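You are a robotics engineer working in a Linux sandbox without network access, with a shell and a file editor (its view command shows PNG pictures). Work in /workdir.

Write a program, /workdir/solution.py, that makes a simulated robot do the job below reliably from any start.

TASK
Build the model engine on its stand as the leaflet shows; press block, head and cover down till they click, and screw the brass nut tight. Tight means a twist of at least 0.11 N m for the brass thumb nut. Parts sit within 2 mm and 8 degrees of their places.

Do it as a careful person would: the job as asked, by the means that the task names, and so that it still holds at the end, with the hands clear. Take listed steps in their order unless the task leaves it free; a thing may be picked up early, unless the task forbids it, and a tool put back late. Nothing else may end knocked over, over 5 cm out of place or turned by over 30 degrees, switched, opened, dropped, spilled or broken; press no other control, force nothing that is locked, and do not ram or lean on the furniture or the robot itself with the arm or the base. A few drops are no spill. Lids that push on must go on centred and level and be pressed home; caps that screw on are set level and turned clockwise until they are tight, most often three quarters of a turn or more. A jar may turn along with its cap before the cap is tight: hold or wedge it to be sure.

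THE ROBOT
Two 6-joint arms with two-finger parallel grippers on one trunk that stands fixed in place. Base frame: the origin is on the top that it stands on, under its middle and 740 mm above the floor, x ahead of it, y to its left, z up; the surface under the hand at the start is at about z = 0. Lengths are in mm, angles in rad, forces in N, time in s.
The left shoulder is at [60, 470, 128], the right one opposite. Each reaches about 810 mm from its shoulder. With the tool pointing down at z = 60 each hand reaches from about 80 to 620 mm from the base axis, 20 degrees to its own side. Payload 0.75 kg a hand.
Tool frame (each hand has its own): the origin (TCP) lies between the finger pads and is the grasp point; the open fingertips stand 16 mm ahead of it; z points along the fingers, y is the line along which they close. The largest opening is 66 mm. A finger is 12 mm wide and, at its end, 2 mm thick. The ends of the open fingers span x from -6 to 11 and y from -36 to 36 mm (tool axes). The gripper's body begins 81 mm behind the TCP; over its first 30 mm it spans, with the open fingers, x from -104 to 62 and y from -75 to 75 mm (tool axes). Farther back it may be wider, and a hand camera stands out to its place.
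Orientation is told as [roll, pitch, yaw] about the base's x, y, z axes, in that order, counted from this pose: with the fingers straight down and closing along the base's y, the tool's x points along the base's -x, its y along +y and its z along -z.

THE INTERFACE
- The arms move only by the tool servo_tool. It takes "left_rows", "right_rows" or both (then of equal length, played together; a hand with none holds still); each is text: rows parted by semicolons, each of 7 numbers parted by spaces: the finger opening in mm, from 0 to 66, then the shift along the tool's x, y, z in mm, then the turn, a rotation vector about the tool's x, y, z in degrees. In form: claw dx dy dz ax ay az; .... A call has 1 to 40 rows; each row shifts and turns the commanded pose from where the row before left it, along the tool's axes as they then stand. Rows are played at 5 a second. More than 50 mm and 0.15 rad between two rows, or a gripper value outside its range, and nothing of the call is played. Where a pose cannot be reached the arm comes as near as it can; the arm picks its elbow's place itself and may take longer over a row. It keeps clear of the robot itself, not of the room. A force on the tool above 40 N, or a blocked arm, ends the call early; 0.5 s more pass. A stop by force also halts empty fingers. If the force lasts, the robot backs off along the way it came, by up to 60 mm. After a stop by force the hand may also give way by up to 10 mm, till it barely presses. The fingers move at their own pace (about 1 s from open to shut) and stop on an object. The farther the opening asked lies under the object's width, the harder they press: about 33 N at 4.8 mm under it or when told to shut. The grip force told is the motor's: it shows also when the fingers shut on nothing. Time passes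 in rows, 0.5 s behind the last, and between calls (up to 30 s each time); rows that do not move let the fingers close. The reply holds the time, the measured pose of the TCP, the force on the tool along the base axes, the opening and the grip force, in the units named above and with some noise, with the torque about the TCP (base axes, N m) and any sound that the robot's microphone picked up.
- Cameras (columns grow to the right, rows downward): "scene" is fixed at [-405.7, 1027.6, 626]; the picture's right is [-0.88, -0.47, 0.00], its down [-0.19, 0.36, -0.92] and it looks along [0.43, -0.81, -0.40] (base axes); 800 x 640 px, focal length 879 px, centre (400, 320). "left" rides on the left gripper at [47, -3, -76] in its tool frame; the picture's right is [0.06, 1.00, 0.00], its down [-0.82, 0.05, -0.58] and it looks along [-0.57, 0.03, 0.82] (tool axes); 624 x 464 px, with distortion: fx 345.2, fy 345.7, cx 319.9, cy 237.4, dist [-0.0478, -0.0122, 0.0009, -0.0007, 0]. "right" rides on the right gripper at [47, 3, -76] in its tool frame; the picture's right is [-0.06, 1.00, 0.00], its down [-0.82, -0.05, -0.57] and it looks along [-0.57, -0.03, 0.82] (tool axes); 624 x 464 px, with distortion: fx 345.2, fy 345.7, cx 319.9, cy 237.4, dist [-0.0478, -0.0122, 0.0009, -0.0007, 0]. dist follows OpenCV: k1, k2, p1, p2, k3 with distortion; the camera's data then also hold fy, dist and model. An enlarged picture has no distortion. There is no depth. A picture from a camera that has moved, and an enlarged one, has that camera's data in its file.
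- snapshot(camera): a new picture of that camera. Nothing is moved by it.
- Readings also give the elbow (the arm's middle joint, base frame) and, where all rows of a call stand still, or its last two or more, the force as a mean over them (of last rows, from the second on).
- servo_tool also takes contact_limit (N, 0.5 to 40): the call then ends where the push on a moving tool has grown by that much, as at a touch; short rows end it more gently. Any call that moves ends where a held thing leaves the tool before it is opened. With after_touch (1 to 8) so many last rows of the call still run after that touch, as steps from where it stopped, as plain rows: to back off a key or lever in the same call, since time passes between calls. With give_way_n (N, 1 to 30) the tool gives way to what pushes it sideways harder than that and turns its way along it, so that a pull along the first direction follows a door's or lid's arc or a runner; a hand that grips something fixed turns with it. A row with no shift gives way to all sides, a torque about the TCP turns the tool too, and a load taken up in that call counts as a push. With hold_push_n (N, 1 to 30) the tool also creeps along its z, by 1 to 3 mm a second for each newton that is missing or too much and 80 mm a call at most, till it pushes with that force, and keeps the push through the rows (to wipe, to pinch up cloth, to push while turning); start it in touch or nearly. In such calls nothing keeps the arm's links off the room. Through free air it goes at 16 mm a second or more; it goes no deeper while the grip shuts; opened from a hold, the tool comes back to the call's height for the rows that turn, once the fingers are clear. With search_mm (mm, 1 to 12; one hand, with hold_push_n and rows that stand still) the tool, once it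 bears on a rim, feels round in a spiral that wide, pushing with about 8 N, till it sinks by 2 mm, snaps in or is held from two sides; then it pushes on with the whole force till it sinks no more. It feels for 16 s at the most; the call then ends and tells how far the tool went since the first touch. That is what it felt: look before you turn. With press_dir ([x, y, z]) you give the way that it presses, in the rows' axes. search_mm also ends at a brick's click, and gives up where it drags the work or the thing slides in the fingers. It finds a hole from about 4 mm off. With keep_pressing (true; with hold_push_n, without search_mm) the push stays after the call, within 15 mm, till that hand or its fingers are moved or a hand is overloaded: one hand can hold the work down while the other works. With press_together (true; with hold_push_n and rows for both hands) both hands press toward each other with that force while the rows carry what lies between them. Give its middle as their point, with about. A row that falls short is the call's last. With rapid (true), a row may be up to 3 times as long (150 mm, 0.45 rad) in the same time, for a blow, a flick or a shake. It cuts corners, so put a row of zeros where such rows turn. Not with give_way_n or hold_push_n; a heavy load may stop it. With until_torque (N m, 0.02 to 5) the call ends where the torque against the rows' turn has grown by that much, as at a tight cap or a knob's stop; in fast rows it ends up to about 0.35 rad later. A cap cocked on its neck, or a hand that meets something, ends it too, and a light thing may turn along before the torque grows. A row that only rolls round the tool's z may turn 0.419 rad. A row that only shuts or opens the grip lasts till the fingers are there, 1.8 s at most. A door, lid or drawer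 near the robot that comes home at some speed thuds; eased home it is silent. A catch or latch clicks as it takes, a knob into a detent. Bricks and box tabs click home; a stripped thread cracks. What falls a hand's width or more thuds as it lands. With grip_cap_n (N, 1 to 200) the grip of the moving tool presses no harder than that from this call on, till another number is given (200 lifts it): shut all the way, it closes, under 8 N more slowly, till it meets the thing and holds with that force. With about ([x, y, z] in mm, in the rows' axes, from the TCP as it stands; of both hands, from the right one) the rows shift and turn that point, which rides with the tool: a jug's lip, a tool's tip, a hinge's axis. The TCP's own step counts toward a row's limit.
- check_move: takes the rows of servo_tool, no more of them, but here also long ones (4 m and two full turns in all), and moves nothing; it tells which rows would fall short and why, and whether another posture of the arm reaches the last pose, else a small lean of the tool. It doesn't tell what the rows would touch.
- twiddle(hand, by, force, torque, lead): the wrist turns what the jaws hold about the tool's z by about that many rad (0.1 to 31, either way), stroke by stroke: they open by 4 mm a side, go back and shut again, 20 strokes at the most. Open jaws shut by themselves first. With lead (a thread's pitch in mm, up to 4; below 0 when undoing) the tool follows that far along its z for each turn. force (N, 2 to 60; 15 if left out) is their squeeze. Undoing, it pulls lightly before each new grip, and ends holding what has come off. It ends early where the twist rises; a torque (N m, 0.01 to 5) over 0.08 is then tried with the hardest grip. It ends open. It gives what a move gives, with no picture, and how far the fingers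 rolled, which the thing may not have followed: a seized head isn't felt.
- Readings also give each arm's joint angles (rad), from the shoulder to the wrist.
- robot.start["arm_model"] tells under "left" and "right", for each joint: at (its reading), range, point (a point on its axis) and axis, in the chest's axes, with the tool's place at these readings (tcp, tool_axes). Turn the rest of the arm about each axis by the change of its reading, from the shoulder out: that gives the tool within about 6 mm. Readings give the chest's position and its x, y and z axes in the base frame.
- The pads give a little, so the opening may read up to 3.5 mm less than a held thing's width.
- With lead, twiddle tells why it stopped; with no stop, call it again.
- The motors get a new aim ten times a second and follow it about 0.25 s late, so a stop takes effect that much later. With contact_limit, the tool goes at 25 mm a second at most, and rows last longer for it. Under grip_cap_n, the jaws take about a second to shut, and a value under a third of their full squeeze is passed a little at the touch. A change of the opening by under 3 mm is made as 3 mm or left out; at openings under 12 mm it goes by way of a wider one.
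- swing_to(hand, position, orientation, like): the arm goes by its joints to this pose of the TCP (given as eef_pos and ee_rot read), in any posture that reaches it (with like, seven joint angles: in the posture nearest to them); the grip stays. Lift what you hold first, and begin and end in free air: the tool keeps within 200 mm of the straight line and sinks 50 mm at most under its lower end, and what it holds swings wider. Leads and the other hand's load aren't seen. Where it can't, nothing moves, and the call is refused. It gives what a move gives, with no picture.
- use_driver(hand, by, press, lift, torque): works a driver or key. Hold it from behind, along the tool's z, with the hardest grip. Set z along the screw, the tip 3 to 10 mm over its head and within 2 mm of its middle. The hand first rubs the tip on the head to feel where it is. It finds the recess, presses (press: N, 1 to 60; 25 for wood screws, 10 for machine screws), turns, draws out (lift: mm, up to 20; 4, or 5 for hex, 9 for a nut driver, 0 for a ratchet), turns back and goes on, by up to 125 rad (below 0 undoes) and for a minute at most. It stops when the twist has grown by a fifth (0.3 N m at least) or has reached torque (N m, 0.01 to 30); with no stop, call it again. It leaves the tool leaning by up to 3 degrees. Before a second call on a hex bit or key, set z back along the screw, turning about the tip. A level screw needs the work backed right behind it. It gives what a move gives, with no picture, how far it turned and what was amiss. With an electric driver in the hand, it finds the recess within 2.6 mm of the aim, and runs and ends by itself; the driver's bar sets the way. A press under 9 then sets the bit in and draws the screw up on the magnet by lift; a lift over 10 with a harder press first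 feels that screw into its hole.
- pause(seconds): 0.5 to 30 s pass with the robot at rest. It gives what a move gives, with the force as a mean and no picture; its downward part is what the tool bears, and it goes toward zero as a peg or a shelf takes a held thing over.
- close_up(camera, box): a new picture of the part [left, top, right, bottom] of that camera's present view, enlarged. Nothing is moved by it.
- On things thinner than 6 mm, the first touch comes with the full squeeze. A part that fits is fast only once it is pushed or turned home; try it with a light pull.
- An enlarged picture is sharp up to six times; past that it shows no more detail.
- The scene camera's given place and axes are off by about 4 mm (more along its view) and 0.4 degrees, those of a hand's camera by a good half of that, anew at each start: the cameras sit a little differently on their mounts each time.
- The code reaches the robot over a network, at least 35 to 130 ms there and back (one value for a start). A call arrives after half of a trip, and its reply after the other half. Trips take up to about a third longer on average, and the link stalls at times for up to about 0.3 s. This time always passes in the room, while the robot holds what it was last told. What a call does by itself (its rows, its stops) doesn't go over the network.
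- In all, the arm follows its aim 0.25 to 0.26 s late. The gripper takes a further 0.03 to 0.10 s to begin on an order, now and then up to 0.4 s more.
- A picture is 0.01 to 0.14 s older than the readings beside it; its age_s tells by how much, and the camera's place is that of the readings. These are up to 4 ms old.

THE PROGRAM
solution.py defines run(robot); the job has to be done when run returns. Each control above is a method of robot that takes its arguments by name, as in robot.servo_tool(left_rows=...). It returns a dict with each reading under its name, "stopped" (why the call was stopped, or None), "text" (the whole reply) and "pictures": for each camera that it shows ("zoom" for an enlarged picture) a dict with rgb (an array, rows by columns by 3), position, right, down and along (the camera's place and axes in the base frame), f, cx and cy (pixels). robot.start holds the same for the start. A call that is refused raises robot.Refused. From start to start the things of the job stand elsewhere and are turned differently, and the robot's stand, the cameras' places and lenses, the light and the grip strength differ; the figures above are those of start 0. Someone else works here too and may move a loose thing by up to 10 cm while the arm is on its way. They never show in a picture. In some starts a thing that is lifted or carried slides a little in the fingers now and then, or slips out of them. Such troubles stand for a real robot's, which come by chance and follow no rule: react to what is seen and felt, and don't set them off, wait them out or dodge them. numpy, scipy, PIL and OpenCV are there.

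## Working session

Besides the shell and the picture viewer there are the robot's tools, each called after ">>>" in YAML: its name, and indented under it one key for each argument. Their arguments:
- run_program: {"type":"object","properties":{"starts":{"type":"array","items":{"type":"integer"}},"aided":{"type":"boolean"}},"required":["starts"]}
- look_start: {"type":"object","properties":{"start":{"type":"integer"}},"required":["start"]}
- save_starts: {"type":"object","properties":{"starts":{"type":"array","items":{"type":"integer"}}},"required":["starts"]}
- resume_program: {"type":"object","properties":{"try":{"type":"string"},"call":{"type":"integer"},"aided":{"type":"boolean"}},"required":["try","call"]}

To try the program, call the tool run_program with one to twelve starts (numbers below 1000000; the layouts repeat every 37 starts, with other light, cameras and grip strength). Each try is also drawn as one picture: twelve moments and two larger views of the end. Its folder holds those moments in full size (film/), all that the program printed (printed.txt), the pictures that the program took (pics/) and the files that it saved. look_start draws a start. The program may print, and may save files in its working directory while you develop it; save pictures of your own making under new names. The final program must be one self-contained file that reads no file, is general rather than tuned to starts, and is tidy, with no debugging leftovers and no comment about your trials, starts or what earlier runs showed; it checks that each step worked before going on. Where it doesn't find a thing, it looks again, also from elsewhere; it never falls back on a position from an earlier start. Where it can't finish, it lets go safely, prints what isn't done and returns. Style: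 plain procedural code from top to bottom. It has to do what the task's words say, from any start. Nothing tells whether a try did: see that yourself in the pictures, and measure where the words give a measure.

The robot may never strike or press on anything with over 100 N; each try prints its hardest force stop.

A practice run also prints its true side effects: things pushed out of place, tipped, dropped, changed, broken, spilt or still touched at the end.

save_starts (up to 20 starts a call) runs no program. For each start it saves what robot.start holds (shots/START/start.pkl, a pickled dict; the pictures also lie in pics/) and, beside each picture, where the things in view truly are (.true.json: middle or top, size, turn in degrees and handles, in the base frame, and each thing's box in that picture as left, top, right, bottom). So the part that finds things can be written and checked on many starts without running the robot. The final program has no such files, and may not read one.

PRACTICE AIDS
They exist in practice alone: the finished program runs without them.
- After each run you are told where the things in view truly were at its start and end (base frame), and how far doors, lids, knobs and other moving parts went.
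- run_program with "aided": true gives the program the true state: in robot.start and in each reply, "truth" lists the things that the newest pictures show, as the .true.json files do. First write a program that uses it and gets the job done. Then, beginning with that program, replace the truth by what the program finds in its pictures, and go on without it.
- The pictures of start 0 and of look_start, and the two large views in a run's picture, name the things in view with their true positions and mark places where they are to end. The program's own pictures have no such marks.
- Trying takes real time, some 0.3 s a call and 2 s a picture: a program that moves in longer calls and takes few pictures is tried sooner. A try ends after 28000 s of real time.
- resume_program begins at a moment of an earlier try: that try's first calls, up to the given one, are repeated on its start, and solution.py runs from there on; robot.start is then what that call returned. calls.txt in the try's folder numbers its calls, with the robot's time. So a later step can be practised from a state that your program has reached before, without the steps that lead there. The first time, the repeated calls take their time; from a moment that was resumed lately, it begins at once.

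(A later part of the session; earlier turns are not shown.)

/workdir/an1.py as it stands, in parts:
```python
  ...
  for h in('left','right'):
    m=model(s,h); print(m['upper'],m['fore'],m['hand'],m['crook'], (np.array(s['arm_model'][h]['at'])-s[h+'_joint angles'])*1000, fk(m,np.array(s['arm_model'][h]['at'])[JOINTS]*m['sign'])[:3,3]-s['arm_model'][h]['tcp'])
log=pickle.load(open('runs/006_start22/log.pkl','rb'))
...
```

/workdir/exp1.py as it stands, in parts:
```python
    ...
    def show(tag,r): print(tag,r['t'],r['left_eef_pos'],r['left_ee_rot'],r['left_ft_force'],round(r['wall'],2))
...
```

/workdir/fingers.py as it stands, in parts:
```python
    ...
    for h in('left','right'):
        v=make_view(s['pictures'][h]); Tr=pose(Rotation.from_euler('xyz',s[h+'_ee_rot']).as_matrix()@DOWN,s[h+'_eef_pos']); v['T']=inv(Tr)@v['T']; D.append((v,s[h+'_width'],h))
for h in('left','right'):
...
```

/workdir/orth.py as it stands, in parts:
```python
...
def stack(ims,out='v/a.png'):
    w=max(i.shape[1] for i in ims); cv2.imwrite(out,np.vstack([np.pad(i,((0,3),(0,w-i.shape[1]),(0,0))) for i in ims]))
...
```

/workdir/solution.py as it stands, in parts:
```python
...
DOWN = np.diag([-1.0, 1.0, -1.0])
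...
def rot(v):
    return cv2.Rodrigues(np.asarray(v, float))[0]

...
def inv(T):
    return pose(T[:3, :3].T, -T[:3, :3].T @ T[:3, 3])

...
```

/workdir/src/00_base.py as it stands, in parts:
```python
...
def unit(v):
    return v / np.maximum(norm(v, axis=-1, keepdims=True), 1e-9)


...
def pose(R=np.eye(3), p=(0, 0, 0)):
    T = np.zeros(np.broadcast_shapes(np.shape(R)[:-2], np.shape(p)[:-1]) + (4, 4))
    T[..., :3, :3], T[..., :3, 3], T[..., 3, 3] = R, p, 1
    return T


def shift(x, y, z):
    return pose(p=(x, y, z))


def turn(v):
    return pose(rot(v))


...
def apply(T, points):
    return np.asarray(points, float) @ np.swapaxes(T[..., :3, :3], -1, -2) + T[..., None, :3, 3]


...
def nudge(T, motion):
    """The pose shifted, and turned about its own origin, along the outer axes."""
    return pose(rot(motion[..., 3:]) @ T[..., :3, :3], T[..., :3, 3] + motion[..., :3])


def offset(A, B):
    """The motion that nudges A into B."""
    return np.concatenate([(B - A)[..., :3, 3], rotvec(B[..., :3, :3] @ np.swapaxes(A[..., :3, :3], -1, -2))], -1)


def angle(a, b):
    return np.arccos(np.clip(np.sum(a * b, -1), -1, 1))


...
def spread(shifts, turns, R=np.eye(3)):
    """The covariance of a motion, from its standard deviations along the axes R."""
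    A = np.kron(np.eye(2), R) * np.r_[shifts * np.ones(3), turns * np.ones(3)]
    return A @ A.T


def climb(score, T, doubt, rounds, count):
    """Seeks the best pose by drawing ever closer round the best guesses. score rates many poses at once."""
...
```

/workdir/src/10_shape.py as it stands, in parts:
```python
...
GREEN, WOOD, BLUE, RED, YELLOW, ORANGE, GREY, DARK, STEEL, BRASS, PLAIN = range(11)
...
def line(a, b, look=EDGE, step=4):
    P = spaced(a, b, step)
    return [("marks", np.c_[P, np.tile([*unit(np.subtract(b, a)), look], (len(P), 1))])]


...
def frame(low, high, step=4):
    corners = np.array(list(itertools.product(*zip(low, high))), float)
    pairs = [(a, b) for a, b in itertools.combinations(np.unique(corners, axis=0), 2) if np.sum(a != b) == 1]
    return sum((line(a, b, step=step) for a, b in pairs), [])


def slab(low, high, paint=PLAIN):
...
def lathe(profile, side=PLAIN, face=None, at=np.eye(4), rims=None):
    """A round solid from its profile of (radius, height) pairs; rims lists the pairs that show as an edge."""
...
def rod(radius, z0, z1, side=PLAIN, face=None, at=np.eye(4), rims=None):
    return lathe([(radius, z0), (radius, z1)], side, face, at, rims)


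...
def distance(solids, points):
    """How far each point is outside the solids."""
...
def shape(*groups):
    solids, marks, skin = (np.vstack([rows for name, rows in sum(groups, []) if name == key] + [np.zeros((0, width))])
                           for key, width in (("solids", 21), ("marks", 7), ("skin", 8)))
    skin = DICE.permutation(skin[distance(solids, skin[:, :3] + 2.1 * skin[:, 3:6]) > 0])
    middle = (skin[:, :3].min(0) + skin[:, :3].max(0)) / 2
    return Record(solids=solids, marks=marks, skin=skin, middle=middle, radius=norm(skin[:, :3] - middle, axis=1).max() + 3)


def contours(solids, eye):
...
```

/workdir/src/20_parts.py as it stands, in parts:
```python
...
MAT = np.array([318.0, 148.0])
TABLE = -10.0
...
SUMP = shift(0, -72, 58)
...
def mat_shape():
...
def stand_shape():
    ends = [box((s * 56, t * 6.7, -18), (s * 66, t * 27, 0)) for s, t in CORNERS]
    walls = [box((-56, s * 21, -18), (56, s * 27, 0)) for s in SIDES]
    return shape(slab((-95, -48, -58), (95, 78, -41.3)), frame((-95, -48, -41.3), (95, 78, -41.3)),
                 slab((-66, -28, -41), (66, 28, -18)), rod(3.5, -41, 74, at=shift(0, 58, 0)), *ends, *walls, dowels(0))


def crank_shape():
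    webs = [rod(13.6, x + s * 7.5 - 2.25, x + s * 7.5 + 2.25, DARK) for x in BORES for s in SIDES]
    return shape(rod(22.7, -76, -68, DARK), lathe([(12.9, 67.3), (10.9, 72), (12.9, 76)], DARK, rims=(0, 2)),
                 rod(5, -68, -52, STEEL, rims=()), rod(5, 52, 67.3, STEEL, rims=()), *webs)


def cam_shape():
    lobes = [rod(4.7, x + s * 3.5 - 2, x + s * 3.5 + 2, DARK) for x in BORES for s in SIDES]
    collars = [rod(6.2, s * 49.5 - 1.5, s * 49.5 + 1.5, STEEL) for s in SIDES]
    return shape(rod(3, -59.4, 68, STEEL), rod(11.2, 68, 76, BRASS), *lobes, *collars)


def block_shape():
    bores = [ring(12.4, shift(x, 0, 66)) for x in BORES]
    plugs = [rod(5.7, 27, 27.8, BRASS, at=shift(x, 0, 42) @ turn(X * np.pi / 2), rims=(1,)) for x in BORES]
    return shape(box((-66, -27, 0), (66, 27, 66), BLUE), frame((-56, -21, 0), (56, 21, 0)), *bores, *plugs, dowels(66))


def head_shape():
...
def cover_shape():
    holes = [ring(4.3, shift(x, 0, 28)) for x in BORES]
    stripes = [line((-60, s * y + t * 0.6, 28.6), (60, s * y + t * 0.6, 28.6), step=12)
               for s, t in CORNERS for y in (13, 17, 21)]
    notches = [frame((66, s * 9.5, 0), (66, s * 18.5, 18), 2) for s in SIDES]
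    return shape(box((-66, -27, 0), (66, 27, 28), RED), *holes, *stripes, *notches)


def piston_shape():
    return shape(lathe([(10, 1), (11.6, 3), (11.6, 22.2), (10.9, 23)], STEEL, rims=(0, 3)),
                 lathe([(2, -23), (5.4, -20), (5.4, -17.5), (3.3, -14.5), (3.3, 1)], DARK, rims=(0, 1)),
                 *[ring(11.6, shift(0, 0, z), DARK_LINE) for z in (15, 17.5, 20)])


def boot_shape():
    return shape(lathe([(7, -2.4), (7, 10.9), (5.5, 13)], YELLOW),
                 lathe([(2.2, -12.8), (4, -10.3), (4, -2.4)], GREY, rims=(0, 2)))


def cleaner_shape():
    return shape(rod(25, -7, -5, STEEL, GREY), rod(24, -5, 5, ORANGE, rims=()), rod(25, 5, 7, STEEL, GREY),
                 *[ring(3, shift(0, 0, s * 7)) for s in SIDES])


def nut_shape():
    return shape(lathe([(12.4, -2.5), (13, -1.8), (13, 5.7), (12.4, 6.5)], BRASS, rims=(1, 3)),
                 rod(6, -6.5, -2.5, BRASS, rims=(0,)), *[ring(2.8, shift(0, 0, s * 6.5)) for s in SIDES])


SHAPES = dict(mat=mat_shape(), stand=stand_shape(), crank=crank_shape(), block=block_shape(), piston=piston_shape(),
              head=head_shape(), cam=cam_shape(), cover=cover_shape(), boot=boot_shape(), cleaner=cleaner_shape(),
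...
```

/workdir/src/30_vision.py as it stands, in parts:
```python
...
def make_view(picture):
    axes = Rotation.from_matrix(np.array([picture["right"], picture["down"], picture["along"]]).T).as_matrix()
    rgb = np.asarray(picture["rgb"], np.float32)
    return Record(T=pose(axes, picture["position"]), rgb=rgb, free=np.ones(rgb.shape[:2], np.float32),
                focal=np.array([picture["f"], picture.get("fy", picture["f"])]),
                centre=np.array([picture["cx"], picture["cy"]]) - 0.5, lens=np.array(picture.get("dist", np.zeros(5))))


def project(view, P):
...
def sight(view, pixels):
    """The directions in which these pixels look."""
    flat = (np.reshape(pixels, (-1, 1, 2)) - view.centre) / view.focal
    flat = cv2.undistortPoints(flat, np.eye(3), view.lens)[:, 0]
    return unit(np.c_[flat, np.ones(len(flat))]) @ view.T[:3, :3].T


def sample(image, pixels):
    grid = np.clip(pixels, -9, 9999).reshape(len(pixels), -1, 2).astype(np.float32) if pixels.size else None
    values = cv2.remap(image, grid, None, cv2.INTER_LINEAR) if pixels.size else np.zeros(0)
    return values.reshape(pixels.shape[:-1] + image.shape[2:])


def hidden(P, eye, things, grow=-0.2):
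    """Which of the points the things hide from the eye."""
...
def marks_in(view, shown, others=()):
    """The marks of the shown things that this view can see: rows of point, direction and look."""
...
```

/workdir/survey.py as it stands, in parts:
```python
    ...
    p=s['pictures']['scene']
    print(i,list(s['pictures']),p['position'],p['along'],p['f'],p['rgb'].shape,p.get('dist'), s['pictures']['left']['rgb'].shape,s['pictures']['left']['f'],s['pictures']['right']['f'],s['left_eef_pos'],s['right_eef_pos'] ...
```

View /workdir/v/a.png

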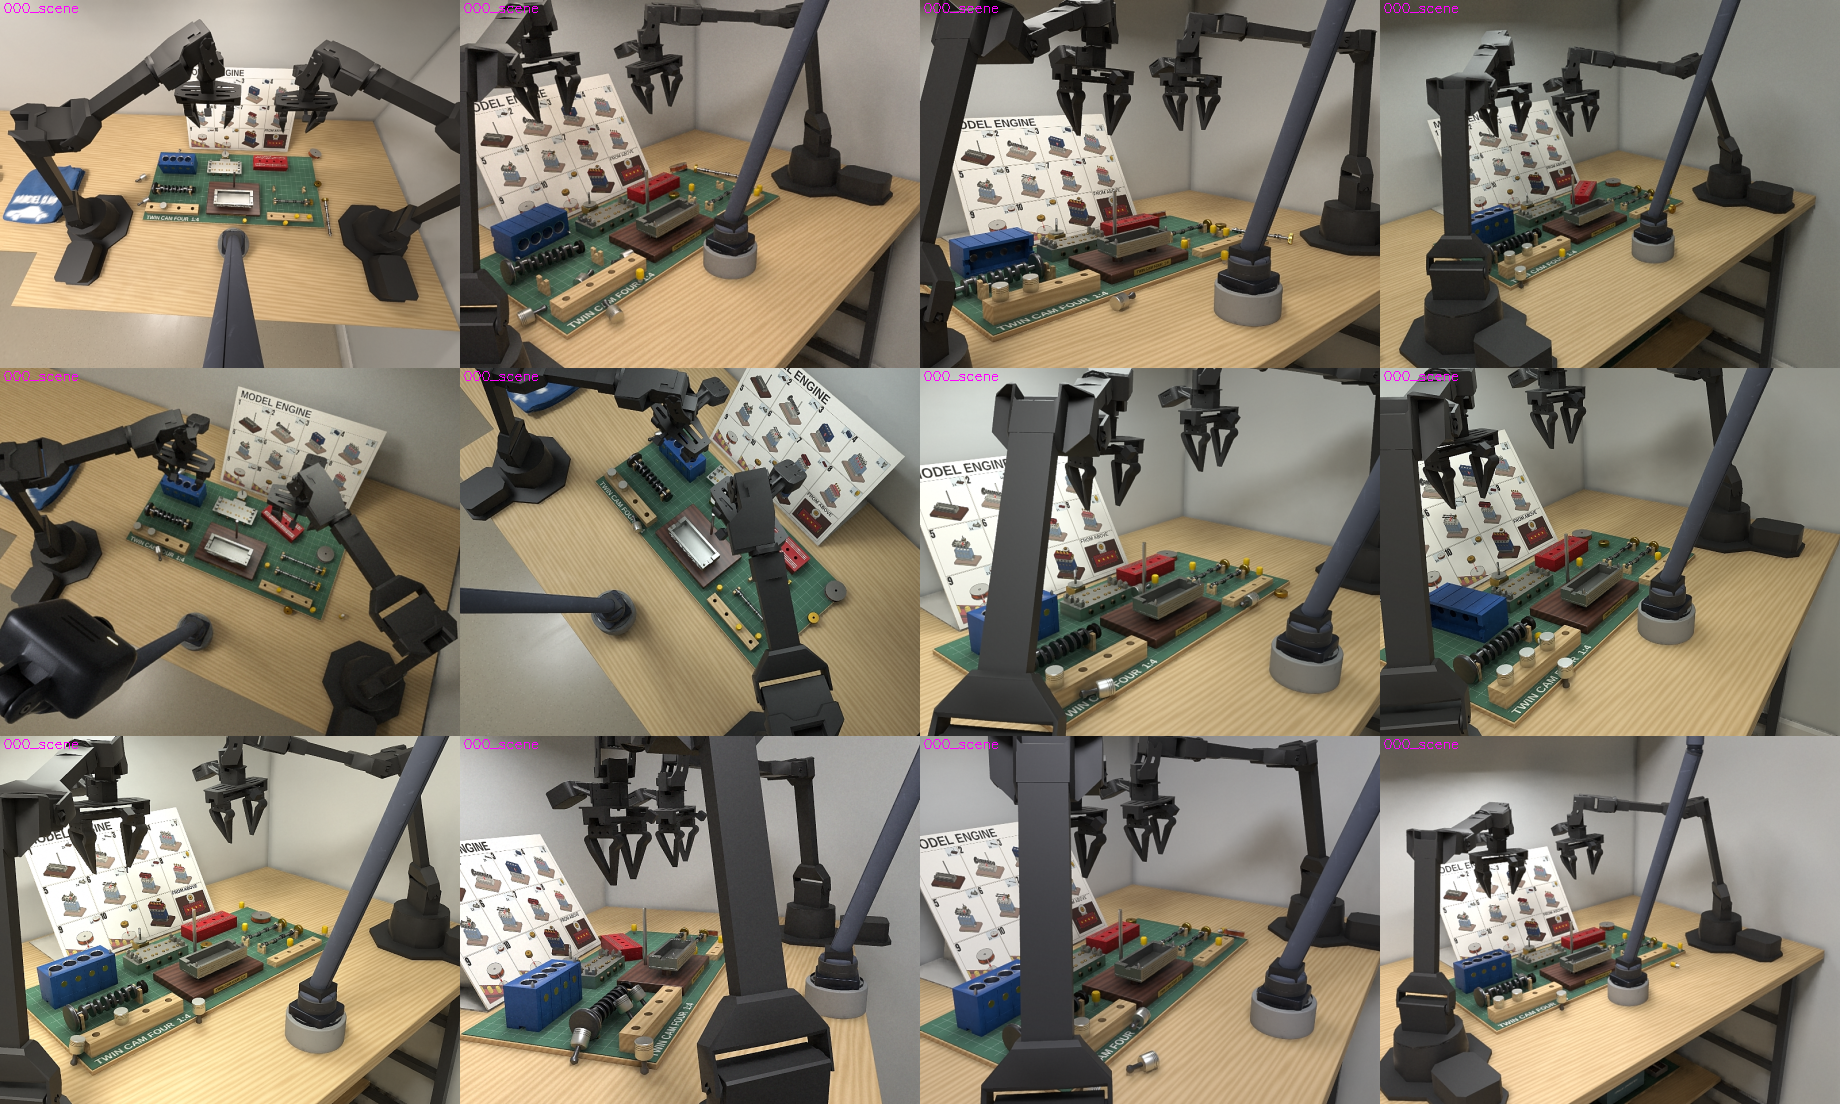

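```bash
cd /workdir && python - <<'E'
s=open('src/20_parts.py').read()
a=s.index('SHAPES = ')
s=s[:a]+'''def room_shape():
    """The table, the board under the mat, and the space behind the leaflet that the arms stay out of."""
    return shape(slab((-900, -600, -60), (900, 600, TABLE)), slab((*-MAT - 2, TABLE), (*MAT + 2, 0)),
                 slab((-900, 380, TABLE), (900, 600, 900)), slab((-900, 170, 520), (900, 600, 900)))


def robot_shape():
    """The arms' feet and the camera mast, in the robot's base frame."""
    feet = [lathe([(112, 0), (112, 22), (66, 22), (66, 85), (50, 85), (50, 160)], DARK, at=shift(60, s * 470, 0), rims=())
            for s in SIDES]
    mast = rod(25, 0, 750, at=shift(15, 0, 0) @ turn(-0.17 * Y), rims=())
    return shape(*feet, mast, rod(50, 0, 90, at=shift(15, 0, 0), rims=()))


def leaflet_shape():
    return shape(slab((-210, 0, 0), (210, 40, 285)), frame((-210, 0, 0), (210, 0, 285)))


SHAPES = dict(room=room_shape(), robot=robot_shape(), leaflet=leaflet_shape(), mat=mat_shape(), stand=stand_shape(),
              crank=crank_shape(), block=block_shape(), piston=piston_shape(), head=head_shape(), cam=cam_shape(),
              cover=cover_shape(), boot=boot_shape(), cleaner=cleaner_shape(), nut=nut_shape())


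'''
open('src/20_parts.py','w').write(s)
s=open('src/10_shape.py').read()
s=s.replace('''    middle = (skin[:, :3].min(0) + skin[:, :3].max(0)) / 2
    return Record(solids=solids, marks=marks, skin=skin, middle=middle, radius=norm(skin[:, :3] - middle, axis=1).max() + 3)
''','''    middle = (skin[:, :3].min(0) + skin[:, :3].max(0)) / 2
    return Record(solids=solids, marks=marks, skin=skin, middle=middle, half=np.ptp(skin[:, :3], axis=0) / 2,
                  radius=norm(skin[:, :3] - middle, axis=1).max() + 3)
''')
open('src/10_shape.py','w').write(s)
E
cat > src/40_arm.py <<'E'
# ---------------------------------------------------------------------------------------------------------------------
# The arms: where the motors say the tool is, where it truly is, and what it may touch
# ---------------------------------------------------------------------------------------------------------------------

JOINTS = [0, 1, 3, 4, 5, 6]
ROUGH_BASE = pose(rot(Z * np.pi / 2), (0, -290, TABLE))

# What parts the true pose from the told one: the shoulder's pose, the tool's offset, the joints' zeros and their sag,
# and a small drift that holds only near the present posture.
SHOULDER, TOOL, ZEROS, SAG, DRIFT = slice(0, 6), slice(6, 12), slice(12, 16), slice(16, 20), slice(20, 26)
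ERROR_DOUBT = np.diag(np.repeat([50, 70, 4, 0.01, 0.07, 4, 0.05, 0.025, 0.01, 0.6, 0.0025],
                                [1, 1, 1, 2, 1, 3, 3, 4, 4, 3, 3]) ** 2)


def read_pose(reply, hand):
    return pose(Rotation.from_euler("xyz", reply[hand + "_ee_rot"]).as_matrix() @ DOWN, reply[hand + "_eef_pos"])


def make_arm(robot, hand, things):
    model = robot.start["arm_model"][hand]
    _, shoulder, _, elbow, _, wrist, _ = np.array(model["point"], float)
    upper = elbow - shoulder
    low, high = np.array(model["range"])[JOINTS].T
    arm = Record(robot=robot, hand=hand, things=things, held=None, claw=66.0, gain=np.ones(3),
                 shoulder=shoulder + robot.start["chest position"], upper=norm(upper), fore=norm(wrist - elbow),
                 tool=norm(model["tcp"] - wrist), crook=np.arctan2(upper @ np.cross(model["axis"][1], Z), upper[2]) - model["at"][1],
                 low=np.maximum(low + 0.08, [-2.3, -0.75, 0.45, -2.3, 0.25, -9]),
                 high=np.minimum(high - 0.08, [2.3, 9, 2.8, 2.3, 9, 9]),
                 lead=np.array([[-2, -15, -8, -3, -2.5, -3], [2, 10, 4, 3, 3, 2]]) / 1000,
                 error=np.zeros(len(ERROR_DOUBT)), doubt=ERROR_DOUBT.copy())
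    take_readings(arm, robot.start)
    arm.aim = arm.last_seen = arm.q
    return arm


def take_readings(arm, reply):
    arm.reply, arm.width = reply, reply[arm.hand + "_width"]
    arm.q = backward(arm, shift(*-arm.shoulder) @ read_pose(reply, arm.hand))


def elbow_pose(arm, q):
    upper = rot(Z * q[..., :1]) @ rot(Y * (q[..., 1:2] + arm.crook))
    return pose(upper @ rot(Y * (q[..., 2:3] - arm.crook)), upper[..., 2] * arm.upper)


def forward(arm, q):
    """The told pose of the tool at these joint angles, counted from the shoulder."""
    wrist = rot(Z * q[..., 3:4]) @ rot(Y * q[..., 4:5]) @ rot(Z * q[..., 5:6])
    return elbow_pose(arm, q) @ pose(wrist, Z * arm.fore + wrist[..., 2] * arm.tool)


def backward(arm, T):
    wrist = T[..., :3, 3] - T[..., :3, 2] * arm.tool
    x, y, z = np.moveaxis(wrist, -1, 0)
    bend = np.arccos(np.clip((x * x + y * y + z * z - arm.upper ** 2 - arm.fore ** 2) / (2 * arm.upper * arm.fore), -1, 1))
    lean = np.arctan2(np.hypot(x, y), z) - np.arctan2(arm.fore * np.sin(bend), arm.upper + arm.fore * np.cos(bend))
    q = np.stack([np.arctan2(y, x), lean - arm.crook, bend + arm.crook], -1)
    W = inv(elbow_pose(arm, q)) @ T
    return np.concatenate([q, np.stack([np.arctan2(W[..., 1, 2], W[..., 0, 2]), angle(W[..., :3, 2], Z),
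                                        np.arctan2(W[..., 2, 1], -W[..., 2, 0])], -1)], -1)


def bending(arm, q, error):
    """How far the joints stand from their readings; the sag grows with the tool's lever about each."""
    levers = forward(arm, q[..., None, :] + 1e-3 * np.eye(6)[1:5])[..., 2, 3] - forward(arm, q)[..., 2, 3, None]
    return (error[..., ZEROS] + error[..., SAG] * levers / 0.3) @ np.eye(6)[1:5]


def mounts(arm, error):
    return nudge(ROUGH_BASE @ shift(*arm.shoulder), error[..., SHOULDER]), nudge(np.eye(4), error[..., TOOL])


def tool_pose(arm, q=None, error=None):
    """Where the tool truly is."""
    q, error = arm.q if q is None else q, arm.error if error is None else error
    shoulder, tool = mounts(arm, error)
    return nudge(shoulder @ forward(arm, q + bending(arm, q, error)) @ tool, error[..., DRIFT])


def posture(arm, T):
    """The joint readings at which the tool truly has this pose."""
    shoulder, tool = mounts(arm, arm.error)
    q = backward(arm, inv(shoulder) @ nudge(T, -arm.error[DRIFT]) @ inv(tool))
    return q - bending(arm, q - bending(arm, q, arm.error), arm.error)


def leeway(arm, q):
    """How far the joints are from their limits; negative where the posture is out of reach."""
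    return np.minimum(q - arm.low, arm.high - q).min(-1)


def finger_corners(width, back):
    """The corners of one finger's cross-section, so far back from its tip."""
    return np.array([(2.5 + s * (4.4 + 0.3 * back), width / 2 + y, 15.3 - back)
                     for s in SIDES for y in (0.085 * back - 0.4, min(2.2 + 0.4 * back, 27))])


def hand_balls(width):
    """The gripper as rows of centre and radius."""
    balls = [(0, y, -88, 26) for y in range(-57, 58, 19)] + [(0, 0, z, 42) for z in (-125, -160, -200)]
    balls += [(53, 0, -85, 17), (30, 0, -92, 24), (-48, 0, -108, 30), (-90, -14, -118, 26), (-90, 14, -118, 26)]
    for back in 1.2, 3.5, 6, 9, 13, 18, 24, 31, 40, 50, 62, 76:
        low, _, _, high = finger_corners(width, back)
        radius = (high[1] - low[1]) / 2
        balls += [(x, s * (low[1] + radius), low[2], 1.1 * radius)
                  for s in SIDES for x in np.linspace(low[0] + 0.8 * radius, high[0] - 0.8 * radius, 3)]
    return np.array(balls, float)


def gaps(centres, radii, things, far=30.0):
    """For each thing and each set of balls, the least gap between them."""
    result = np.full((len(things), len(centres)), far)
    for row, thing in zip(result, things):
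        form, local = SHAPES[thing.kind], apply(inv(thing.T), centres)
        sets, balls = np.nonzero((abs(local - form.middle) - form.half).max(-1) < radii + far)
        if len(sets):
            np.minimum.at(row, sets, distance(form.solids, local[sets, balls]) - radii[balls])
    return result


def others(things, *but):
    return [thing for thing in things if not any(thing is one for one in but)]


def hand_gaps(arm, postures, width, things):
    balls = hand_balls(width)
    forearm = apply(mounts(arm, arm.error)[0] @ elbow_pose(arm, postures), Z * [[120], [180], [240]])
    centres = np.concatenate([apply(tool_pose(arm, postures), balls[:, :3]), forearm], 1)
    return gaps(centres, np.r_[balls[:, 3], 45, 45, 45], things)


def clearance(arm, postures):
    """The room round the hand, as it is open and with what it holds, at each posture."""
    things = others(arm.things, arm.held)
    room = hand_gaps(arm, postures, max(arm.width, arm.claw), things).min(0)
    if arm.held:
        skin = apply(tool_pose(arm, postures) @ arm.hold, SHAPES[arm.held.kind].skin[:400, :3])
        room = np.minimum(room, gaps(skin, np.full(skin.shape[1], 2.0), things).min(0))
    return room


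# ---------------------------------------------------------------------------------------------------------------------
# Moving
# ---------------------------------------------------------------------------------------------------------------------

class Setback(Exception):
    """A step did not go as meant."""


def strides(poses):
    """The rows needed between each pose and the next."""
    motions = offset(poses[:-1], poses[1:])
    return np.maximum(norm(motions[..., :3], axis=-1) / 42, norm(motions[..., 3:], axis=-1) / 0.13)


def paced(arm, corners, pace, ease=1):
    """Postures along straight lines between the corners, pace rows apart, slower at the ends if eased."""
    dense = np.vstack([np.linspace(a, b, 13) for a, b in zip(corners, corners[1:])])
    along = np.r_[0, np.cumsum(strides(forward(arm, dense)) + 1e-9)]
    count = int(along[-1] / pace) + ease
    speeds = np.minimum(np.minimum(np.arange(1, count + 1), np.arange(count, 0, -1)), ease)
    stops = np.r_[0, np.cumsum(speeds)] * along[-1] / speeds.sum()
    return np.stack([np.interp(stops, along, joint) for joint in dense.T], 1)


def play(arm, aims, **options):
    """Sends the commanded pose through these postures. Tells whether it got through without a stop."""
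    poses = forward(arm, np.array(aims))
    steps = offset(np.eye(4), inv(poses[:-1]) @ poses[1:]) * np.repeat([1, 180 / np.pi], 3)
    rows = [" ".join(f"{number:.4f}" for number in (arm.claw, *step)) for step in steps]
    for first in range(0, len(rows), 40):
        take_readings(arm, arm.robot.servo_tool(**{arm.hand + "_rows": "; ".join(rows[first:first + 40])}, **options))
        if arm.reply["stopped"]:
            break
    arm.aim = arm.q if arm.reply["stopped"] else aims[-1]
    if arm.held:
        arm.held.T = tool_pose(arm) @ arm.hold
    return not arm.reply["stopped"]


def follow(arm, corners, pace=1.0, free=True, **options):
    """Takes the joints through the corners. Friction holds each joint back, so its aim leads it; the lead is learnt."""
    aims, at, way = [arm.aim], arm.q, np.zeros(6)
    for q in corners:
        moves = abs(q - at) > 0.001
        lead = np.where(q > at, arm.lead[1], arm.lead[0])
        aims += [np.where(moves, end + lead, aims[-1]) for end in (at, q)]
        way = np.where(moves, q - at + way * (way * (q - at) > 0), way)
        at = np.where(moves, q, at)
    through = play(arm, paced(arm, aims, pace, 3 if pace > 0.25 else 2), **options)
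    if free and not through:
        raise Setback(f"the {arm.hand} arm was stopped: {arm.reply['stopped']}")
    if free:
        arm.lead += 0.35 * (np.outer(SIDES, way) > 0.015) * np.clip(arm.aim - arm.q - arm.lead, -0.01, 0.01)
    return through


def slide(arm, goal, pace=0.4, **options):
    """Moves the tool in a straight line."""
    here = tool_pose(arm)
    count = 1 + int(5 * strides(np.array([here, goal]))[0])
    corners = posture(arm, nudge(here, np.linspace(0, offset(here, goal), count + 1)[1:]))
    if leeway(arm, corners).min() < min(-0.07, leeway(arm, arm.q)):
        raise Setback(f"the {arm.hand} arm does not reach that far")
    return follow(arm, corners, pace, **options)


def travel(arm, goal):
    """Goes to a posture by the quickest of many ways that keeps clear of everything."""
    shares = np.sort(DICE.uniform(-0.4, 1.4, (150, 2, 1)).clip(0, 1), 1)
    lifts = DICE.uniform(0, 1, (150, 2, 3)) @ [[0, -0.7, 0, 0, 0.3, 0], [0, 0, -0.6, 0, 0.3, 0], [0, -0.3, 0.3, 0, 0, 0]]
    vias = arm.q + (goal - arm.q) * shares + lifts * np.linspace(0, 1.1, 150)[:, None, None]
    ways = np.array([[arm.q, *pair, goal] for pair in vias.clip(arm.low, arm.high)])
    ends = np.minimum(clearance(arm, np.array([arm.q, goal])) - 2, 20)
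    best = (-4, None)
    for way in ways[np.argsort(strides(forward(arm, ways.swapaxes(0, 1))).sum(0))]:
        path = paced(arm, way, 0.4)
        gone = 2.5 * np.arange(len(path))
        spare = (clearance(arm, path) - np.minimum(np.minimum(ends[0] + gone, ends[1] + gone[::-1]), 24)).min()
        best = max(best, (spare, way), key=lambda pair: pair[0])
        if spare >= 0:
            break
    if best[1] is None:
        raise Setback(f"there is no clear way for the {arm.hand} arm")
    follow(arm, best[1][1:], 0.8 if arm.held else 1.0)


def settle(arm, goal, spots, within=0.45):
    """Trims the pose till the spots (tool frame) are where the goal puts them, moving as few joints as will do."""
    weights = np.array([1, 1, 0.5]) / np.sqrt(len(spots))
    spots = np.vstack([spots, np.mean(spots, 0) + 20 * np.eye(3), np.mean(spots, 0) - 20 * np.eye(3)])
    weights = np.array([1, 1, 0.5]) / np.sqrt(len(spots))
    for _ in range(7):
        misses = (apply(tool_pose(arm, arm.q + 1e-4 * np.eye(7, 6, -1)), spots) - apply(goal, spots)) * weights
        miss, J = misses[0].ravel(), (misses[1:] - misses[0]).reshape(6, -1).T / 1e-4
        if norm(miss) < within:
            break
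        choices = np.array(list(itertools.product((0, 1), repeat=6))[1:])
        changes = -np.linalg.pinv(J * choices[:, None]) @ miss
        scatter = choices * np.where(abs(changes) > 0.002, 0.0012, 0.003) * norm(J, axis=0)
        change = changes[np.argmin(norm(miss + changes @ J.T, axis=1) ** 2 + norm(scatter, axis=1) ** 2)]
        follow(arm, [arm.q + change], 0.2)
        within *= 1.12


def set_claw(arm, width):
    arm.claw = float(np.clip(width, 0, 66))
    play(arm, [arm.aim] * 3)


E
cat > src/50_see.py <<'E'
# ---------------------------------------------------------------------------------------------------------------------
# Looking: colours, and finding the hand's true pose from the mat
# ---------------------------------------------------------------------------------------------------------------------

MAT_COLOUR = np.array([66, 96, 78])
FINGER_EDGES = [((6.53, -0.47, 14.77), (-1.59, -0.43, 14.31)), ((8.5, 2.22, 14.94), (19.32, 17.37, -24.1)),
                ((-1.39, -0.25, 12.69), (-17.6, 3.78, -37.67))]


def mount_camera(arm):
    """Finds how the camera sits on the hand, from the open fingers in its picture."""
    view = arm.eye = make_view(arm.robot.snapshot(camera=arm.hand)["pictures"][arm.hand])
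    told = inv(read_pose(arm.reply, arm.hand)) @ view.T
    marks = np.vstack([line(*(np.array(ends) + Y * 33) * (1, s, 1), step=2)[0][1] for ends in FINGER_EDGES for s in SIDES])
    view.T = fit(lambda T: [(moved(view, T), marks)], told, spread(1.6, 0.003), -1).T


def moved(record, T):
    return Record(**{**vars(record), "T": T})


def mask_fingers(view, width):
    """Clears view.free where the fingers show. The view is posed in the tool's frame."""
    free = np.ones(view.rgb.shape[:2], np.uint8)
    for s in SIDES:
        corners = np.vstack([finger_corners(width, back) for back in range(0, 81, 10)]) * (1, s, 1)
        outline = cv2.convexHull(project(view, corners).astype(np.int32))
        cv2.fillConvexPoly(free, outline, 0)
        cv2.polylines(free, [outline], True, 0, int(view.focal[0] / 60))
    view.free = free.astype(np.float32)
    return view


def hues(rgb):
    """Each pixel's log ratios of red and of blue to green, and its brightness."""
    logs = np.log(rgb + 2)
    return logs[..., 0] - logs[..., 1], logs[..., 2] - logs[..., 1], rgb.max(-1)


def paint_map(rgb):
    red, blue, light = hues(cv2.GaussianBlur(rgb, (0, 0), 0.7))
    rules = [(GREEN, (abs(red + 0.37) < 0.16) & (abs(blue + 0.2) < 0.14)),
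             (WOOD, (abs(red - 0.17) < 0.09) & (abs(blue + 0.34) < 0.14) & (light > 80))]
    return np.select([where for _, where in rules], [paint for paint, _ in rules], PLAIN).astype(np.uint8)


def picture(arm, target=None, radius=None):
    """A view from the hand's camera, enlarged round the target if one is given, with the colours evened out."""
    T = tool_pose(arm) @ arm.eye.T
    if target is None:
        view = make_view(arm.robot.snapshot(camera=arm.hand)["pictures"][arm.hand])
    else:
        size = np.array(arm.eye.rgb.shape[1::-1])
        half = size * np.clip(radius * arm.eye.focal[0] / norm(target - T[:3, 3]) / size[1], 0.1, 0.48)
        middle = np.clip(project(moved(arm.eye, T), target), half, size - half)
        corners = [int(number) for number in (*middle - half, *middle + half)]
        view = make_view(arm.robot.close_up(camera=arm.hand, box=corners)["pictures"]["zoom"])
    view = moved(mask_fingers(moved(view, arm.eye.T), arm.width), T)
    red, blue, light = hues(view.rgb)
    green = (abs(red + 0.38) < 0.16) & (abs(blue + 0.22) < 0.2) & (light > 40) & (view.free > 0)
    if target is None and green.mean() > 0.05:
        arm.gain = MAT_COLOUR / np.median(view.rgb[green], axis=0)
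    view.rgb = view.rgb * np.float32(arm.gain)
    view.paints = paint_map(view.rgb)
    return view


def outline_fit(view, doubt):
    """A first, rough pose of the camera, at which the green pixels lie on the mat and the wooden ones off it."""
    rows, columns = (6 * index for index in np.nonzero(((view.paints <= WOOD) * view.free)[::6, ::6]))
    rays = sight(view, np.c_[columns, rows]) @ view.T[:3, :3]
    green = view.paints[rows, columns] == GREEN

    def spots(T):
        ways = rays @ np.swapaxes(T[..., :3, :3], -1, -2)
        return T[..., None, :2, 3] + ways[..., :2] * T[..., None, 2:3, 3] / np.maximum(-ways[..., 2:], 0.01)

    def score(T):
        outside, away = (abs(spots(T)) - MAT).max(-1), offset(view.T, T)
        wrong = np.maximum(np.where(green, outside, -0.4 * outside), 0)
        return -np.sum(wrong / (wrong + 15), -1) - 0.3 * np.sum(away @ inv(doubt) * away, -1)

    T = climb(score, view.T, 1.5 * doubt, 22, 150)
    steps = np.repeat([0.1, 1e-4], 3)
    J = (spots(nudge(T, np.diag(steps))) - spots(T))[:, green].reshape(6, -1) / steps[:, None]
    return T, inv(inv(doubt) + J @ J.T / max(green.sum(), 1) / 4.0 ** 2)


def locate(arm, *views):
    """Finds the tool's true pose from the mat and the engine in the views, and learns the arm's errors from it."""
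    kept = np.ones(len(arm.error))
    kept[DRIFT] = 0.96 * np.exp(-norm(arm.q - arm.last_seen) / 1.5)
    arm.error, arm.last_seen = arm.error * kept, arm.q
    arm.doubt = arm.doubt * np.outer(kept, kept) + ERROR_DOUBT * (1 - kept ** 2)
    here = tool_pose(arm)
    H = offset(here, tool_pose(arm, error=arm.error + 1e-5 * np.eye(len(kept)))).T / 1e-5
    doubt = H @ arm.doubt @ H.T
    fixed = [thing for thing in arm.things if thing.landmark]
    loose = others(arm.things, *fixed)

    def observe(T):
        return [(moved(view, T), marks_in(moved(view, T), fixed, loose)) for view in views]

    T = here @ arm.eye.T
    lever = np.eye(6)
    lever[:3, 3:] = np.cross(T[:3, 3] - here[:3, 3], np.eye(3))
    H, doubt = lever @ H, lever @ doubt @ lever.T
    lost = np.trace(doubt[3:, 3:]) > 0.02 ** 2
    start, window = outline_fit(moved(views[0], T), doubt) if lost else (T, doubt)
    found = fit(observe, start, window, -1, 160 if lost else 24)
    arm.debug = (found.share, found.support, lost, offset(here, found.T @ inv(arm.eye.T)), np.sqrt(offset(T, found.T) @ inv(doubt) @ offset(T, found.T)))
    good = found.support > 25 and found.share > 0.15
    if good:
        gain = arm.doubt @ H.T @ inv(doubt)
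        surprise = offset(T, found.T)[3:]
        for _ in range(4):
            arm.error = arm.error + gain @ offset(tool_pose(arm) @ arm.eye.T, found.T)
        arm.doubt = arm.doubt - gain @ (doubt - found.doubt) @ gain.T + ERROR_DOUBT * (surprise @ surprise)
    for view in views:
        view.T = tool_pose(arm) @ arm.eye.T
    if arm.held:
        arm.held.T = tool_pose(arm) @ arm.hold
    return good


def leaning(heading, tilt):
    """The tool's orientation, fingers down but for the tilt and closing level."""
    return rot(np.multiply.outer(heading, Z)) @ rot(np.multiply.outer(tilt, Y)) @ DOWN


def outlooks(arm, targets, reach, lowest):
    """Postures, drawn at random, from which the camera sees a target from that far."""
    R = leaning(DICE.uniform(-np.pi, np.pi, len(targets)), DICE.uniform(-0.5, 1.0, len(targets)))
    T = pose(R, targets - R @ (arm.eye.T[:3, 3] + reach * np.array([-0.33, 0, 0.94])))
    q = posture(arm, T)
    q = q[(leeway(arm, q) > 0.05) & (T[:, 2, 3] > lowest)]
    return q[clearance(arm, q) > 25]


def rows_to(arm, q):
    return np.maximum(strides(forward(arm, np.stack([arm.q + 0 * q, q])))[0], abs(q - arm.q).max(-1) / 0.13)


def survey(arms, spots, count, reach):
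    """Takes so many views, each from where it adds most to what the others show of the spots."""
    views, seen = [], []
    for arm in np.repeat(arms, count // len(arms)):
        q = outlooks(arm, spots[DICE.integers(len(spots), size=1500)], reach, 0.7 * reach)[:400]
        if not len(q):
            continue
        eyes = tool_pose(arm, q) @ arm.eye.T
        rays = spots - eyes[:, None, :3, 3]
        blank = moved(mask_fingers(arm.eye, arm.claw), np.eye(4))
        worth = sample(blank.free, project(blank, apply(inv(eyes), spots))) * np.minimum(reach / norm(rays, axis=-1), 1) ** 2
        for shown, ways in seen:
            worth *= 1 - shown * (0.6 + 0.4 * np.exp(-(angle(unit(rays), ways) / 0.3) ** 2))
        travel(arm, q[np.argmax(worth.sum(1) / (40 + rows_to(arm, q)))])
        view = picture(arm)
        if locate(arm, view):
            views.append(view)
            rays = spots - view.T[:3, 3]
            shown = sample(view.free, project(view, spots)) * ~hidden(spots, view.T[:3, 3], arm.things)
            seen.append((shown * np.minimum(1.1 * reach / norm(rays, axis=1), 1) ** 2, unit(rays)))
        print(arm.hand, view.T[:3, 3], arm.debug)
    return views


E
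cat > t1.py <<'E'
exec(open('dev.py').read())
log=pickle.load(open(sys.argv[1],'rb'))
class Rb:
    start=log[0][2]; pic=start
    def snapshot(s,camera): return s.pic
rb=Rb()
things=[Record(kind='mat',T=np.eye(4),landmark=True),Record(kind='stand',T=SUMP,landmark=True)]
A={h:make_arm(rb,h,things) for h in('left','right')}
for a in A.values(): mount_camera(a); print(a.eye.T[:3,3],a.shoulder,a.upper,a.fore,a.tool,a.crook)
n=0
for name,k,r in log[1:]:
    if name=='servo_tool':
        for a in A.values(): take_readings(a,r)
    if name=='close_up' and n<2: print({k:v for k,v in r['pictures']['zoom'].items() if k!='rgb'},{k:v for k,v in rb.pic['pictures'][k['camera']].items() if k!='rgb'})
    if name=='snapshot' and k['camera']==sys.argv[2]:
        rb.pic=r;a=A[k['camera']];t=time.time();v=picture(a);ok=locate(a,v);d=a.debug;n+=1
        print(a.hand,ok,'%.2f %d'%d[:2],d[2],d[3]*[1,1,1,1e3,1e3,1e3],'%.1f'%d[4],'%.2fs'%(time.time()-t),mounts(a,a.error)[0][:3,3])
        if n>22: break
E
python t1.py runs/007_start22/log.pkl left
```

```text
[ 46.52  -0.98 -75.9 ] [ 60.  470.  128.1] 305.874794646437 299.96768159253423 199.72468550482188 0.19593364553012294
[ 46.06   4.39 -76.  ] [  60.  -470.   128.1] 305.91771769546136 299.981732777181 199.72228218203398 0.1960306805792852
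left True 0.35 426 True [ 26.38 -31.87   6.98  -8.34  23.69 -40.89] 1.2 1.01s [-446.64 -251.82  119.28]
left True 0.57 1138 True [-19.21  -1.87  -7.13  -6.68 -45.85 -12.95] 8.4 1.03s [-454.85 -230.12  119.19]
left True 0.26 408 False [ -6.96  -8.96  -2.77  28.19 -21.92   5.42] 5.1 0.14s [-451.76 -237.01  114.52]
left True 0.23 305 False [-3.15 -5.14  0.95  3.3  -2.11  1.76] 2.6 0.11s [-452.88 -243.73  116.36]
left True 0.32 355 False [ 2.03 -0.21 -2.82  4.03  2.73 12.17] 3.4 0.10s [-452.5  -245.38  112.4 ]
left True 0.23 198 False [ 4.37  2.68  0.17 12.66  1.14 -4.63] 4.6 0.08s [-452.34 -240.96  107.55]
left True 0.39 369 False [ -3.73  -1.44  -0.3   -0.62 -24.32   1.5 ] 6.4 0.09s [-456.55 -239.09  105.92]
left True 0.17 107 False [ 0.08 -1.62  0.81 -0.63 -0.24 -1.86] 1.7 0.08s [-456.73 -240.67  106.18]
left True 0.36 495 False [  1.2   -0.91  -4.7    9.72 -15.72   4.8 ] 10.4 0.10s [-452.93 -241.13  105.31]
left True 0.34 424 False [  0.52   4.61  -0.05 -23.8    6.43   3.06] 6.5 0.10s [-452.06 -237.71  105.84]
left True 0.21 225 False [-0.84 -3.05 -0.1   0.51  2.41 -0.97] 2.0 0.09s [-452.81 -240.52  105.72]
left True 0.23 227 False [ 0.31  1.19 -2.05 -2.7   4.57 -4.1 ] 4.2 0.09s [-453.78 -239.89  104.04]
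left True 0.24 373 False [ 2.07  1.23  0.58 -3.37  4.57 -4.98] 3.0 0.12s [-453.76 -239.37  105.09]
left True 0.31 634 False [ 0.02 -2.97  1.63  8.07  8.26  4.32] 6.7 0.14s [-453.93 -241.16  105.18]
left True 0.18 172 False [-0.82 -1.71 -0.92 -1.85 -5.66  3.08] 3.3 0.08s [-454.28 -242.83  105.93]
left True 0.25 462 False [ 0.79  0.71  1.31  0.03 -1.48 -3.41] 2.3 0.14s [-454.35 -242.59  106.19]
left True 0.21 245 False [ 0.07  0.28  2.29 10.97  7.38  1.69] 5.8 0.10s [-454.07 -243.1   105.04]
left True 0.41 532 False [ 5.11  2.84 -5.69 -7.54  3.15 -2.27] 13.6 0.10s [-450.61 -240.03  104.89]
left True 0.21 343 False [ 1.44  0.31  3.17  2.1   1.19 -3.97] 6.9 0.12s [-450.08 -239.63  105.18]
left True 0.29 204 False [-1.42  3.37  1.3   1.75  1.81 12.47] 7.3 0.07s [-450.67 -238.    105.67]
left True 0.32 424 False [-1.63 -1.22  0.45 -4.66 -1.5  -9.73] 4.3 0.11s [-452.02 -238.18  106.18]
left True 0.33 259 False [ 3.   -2.06 -5.08 -4.74  2.09  5.07] 12.4 0.08s [-449.66 -239.63  104.62]
left True 0.36 398 False [-0.44  3.31  0.05 -7.29  2.71 -1.16] 5.4 0.10s [-449.33 -237.12  104.96]
```

```bash
cd /workdir && sed -i 's/^n=0/n=0;ims=[]/; s/        if n>22: break/        ims.append(draw(v,things))\n        if n>=int(sys.argv[3]): break\nsheet(ims[:6])/' t1.py && python t1.py runs/007_start22/log.pkl left 3
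```

```text
[ 46.52  -0.98 -75.9 ] [ 60.  470.  128.1] 305.874794646437 299.96768159253423 199.72468550482188 0.19593364553012294
[ 46.06   4.39 -76.  ] [  60.  -470.   128.1] 305.91771769546136 299.981732777181 199.72228218203398 0.1960306805792852
left True 0.35 426 True [ 26.38 -31.87   6.98  -8.34  23.69 -40.89] 1.2 1.03s [-446.64 -251.82  119.28]
left True 0.57 1138 True [-19.21  -1.87  -7.13  -6.68 -45.85 -12.95] 8.4 1.02s [-454.85 -230.12  119.19]
left True 0.26 408 False [ -6.96  -8.96  -2.77  28.19 -21.92   5.42] 5.1 0.14s [-451.76 -237.01  114.52]
```

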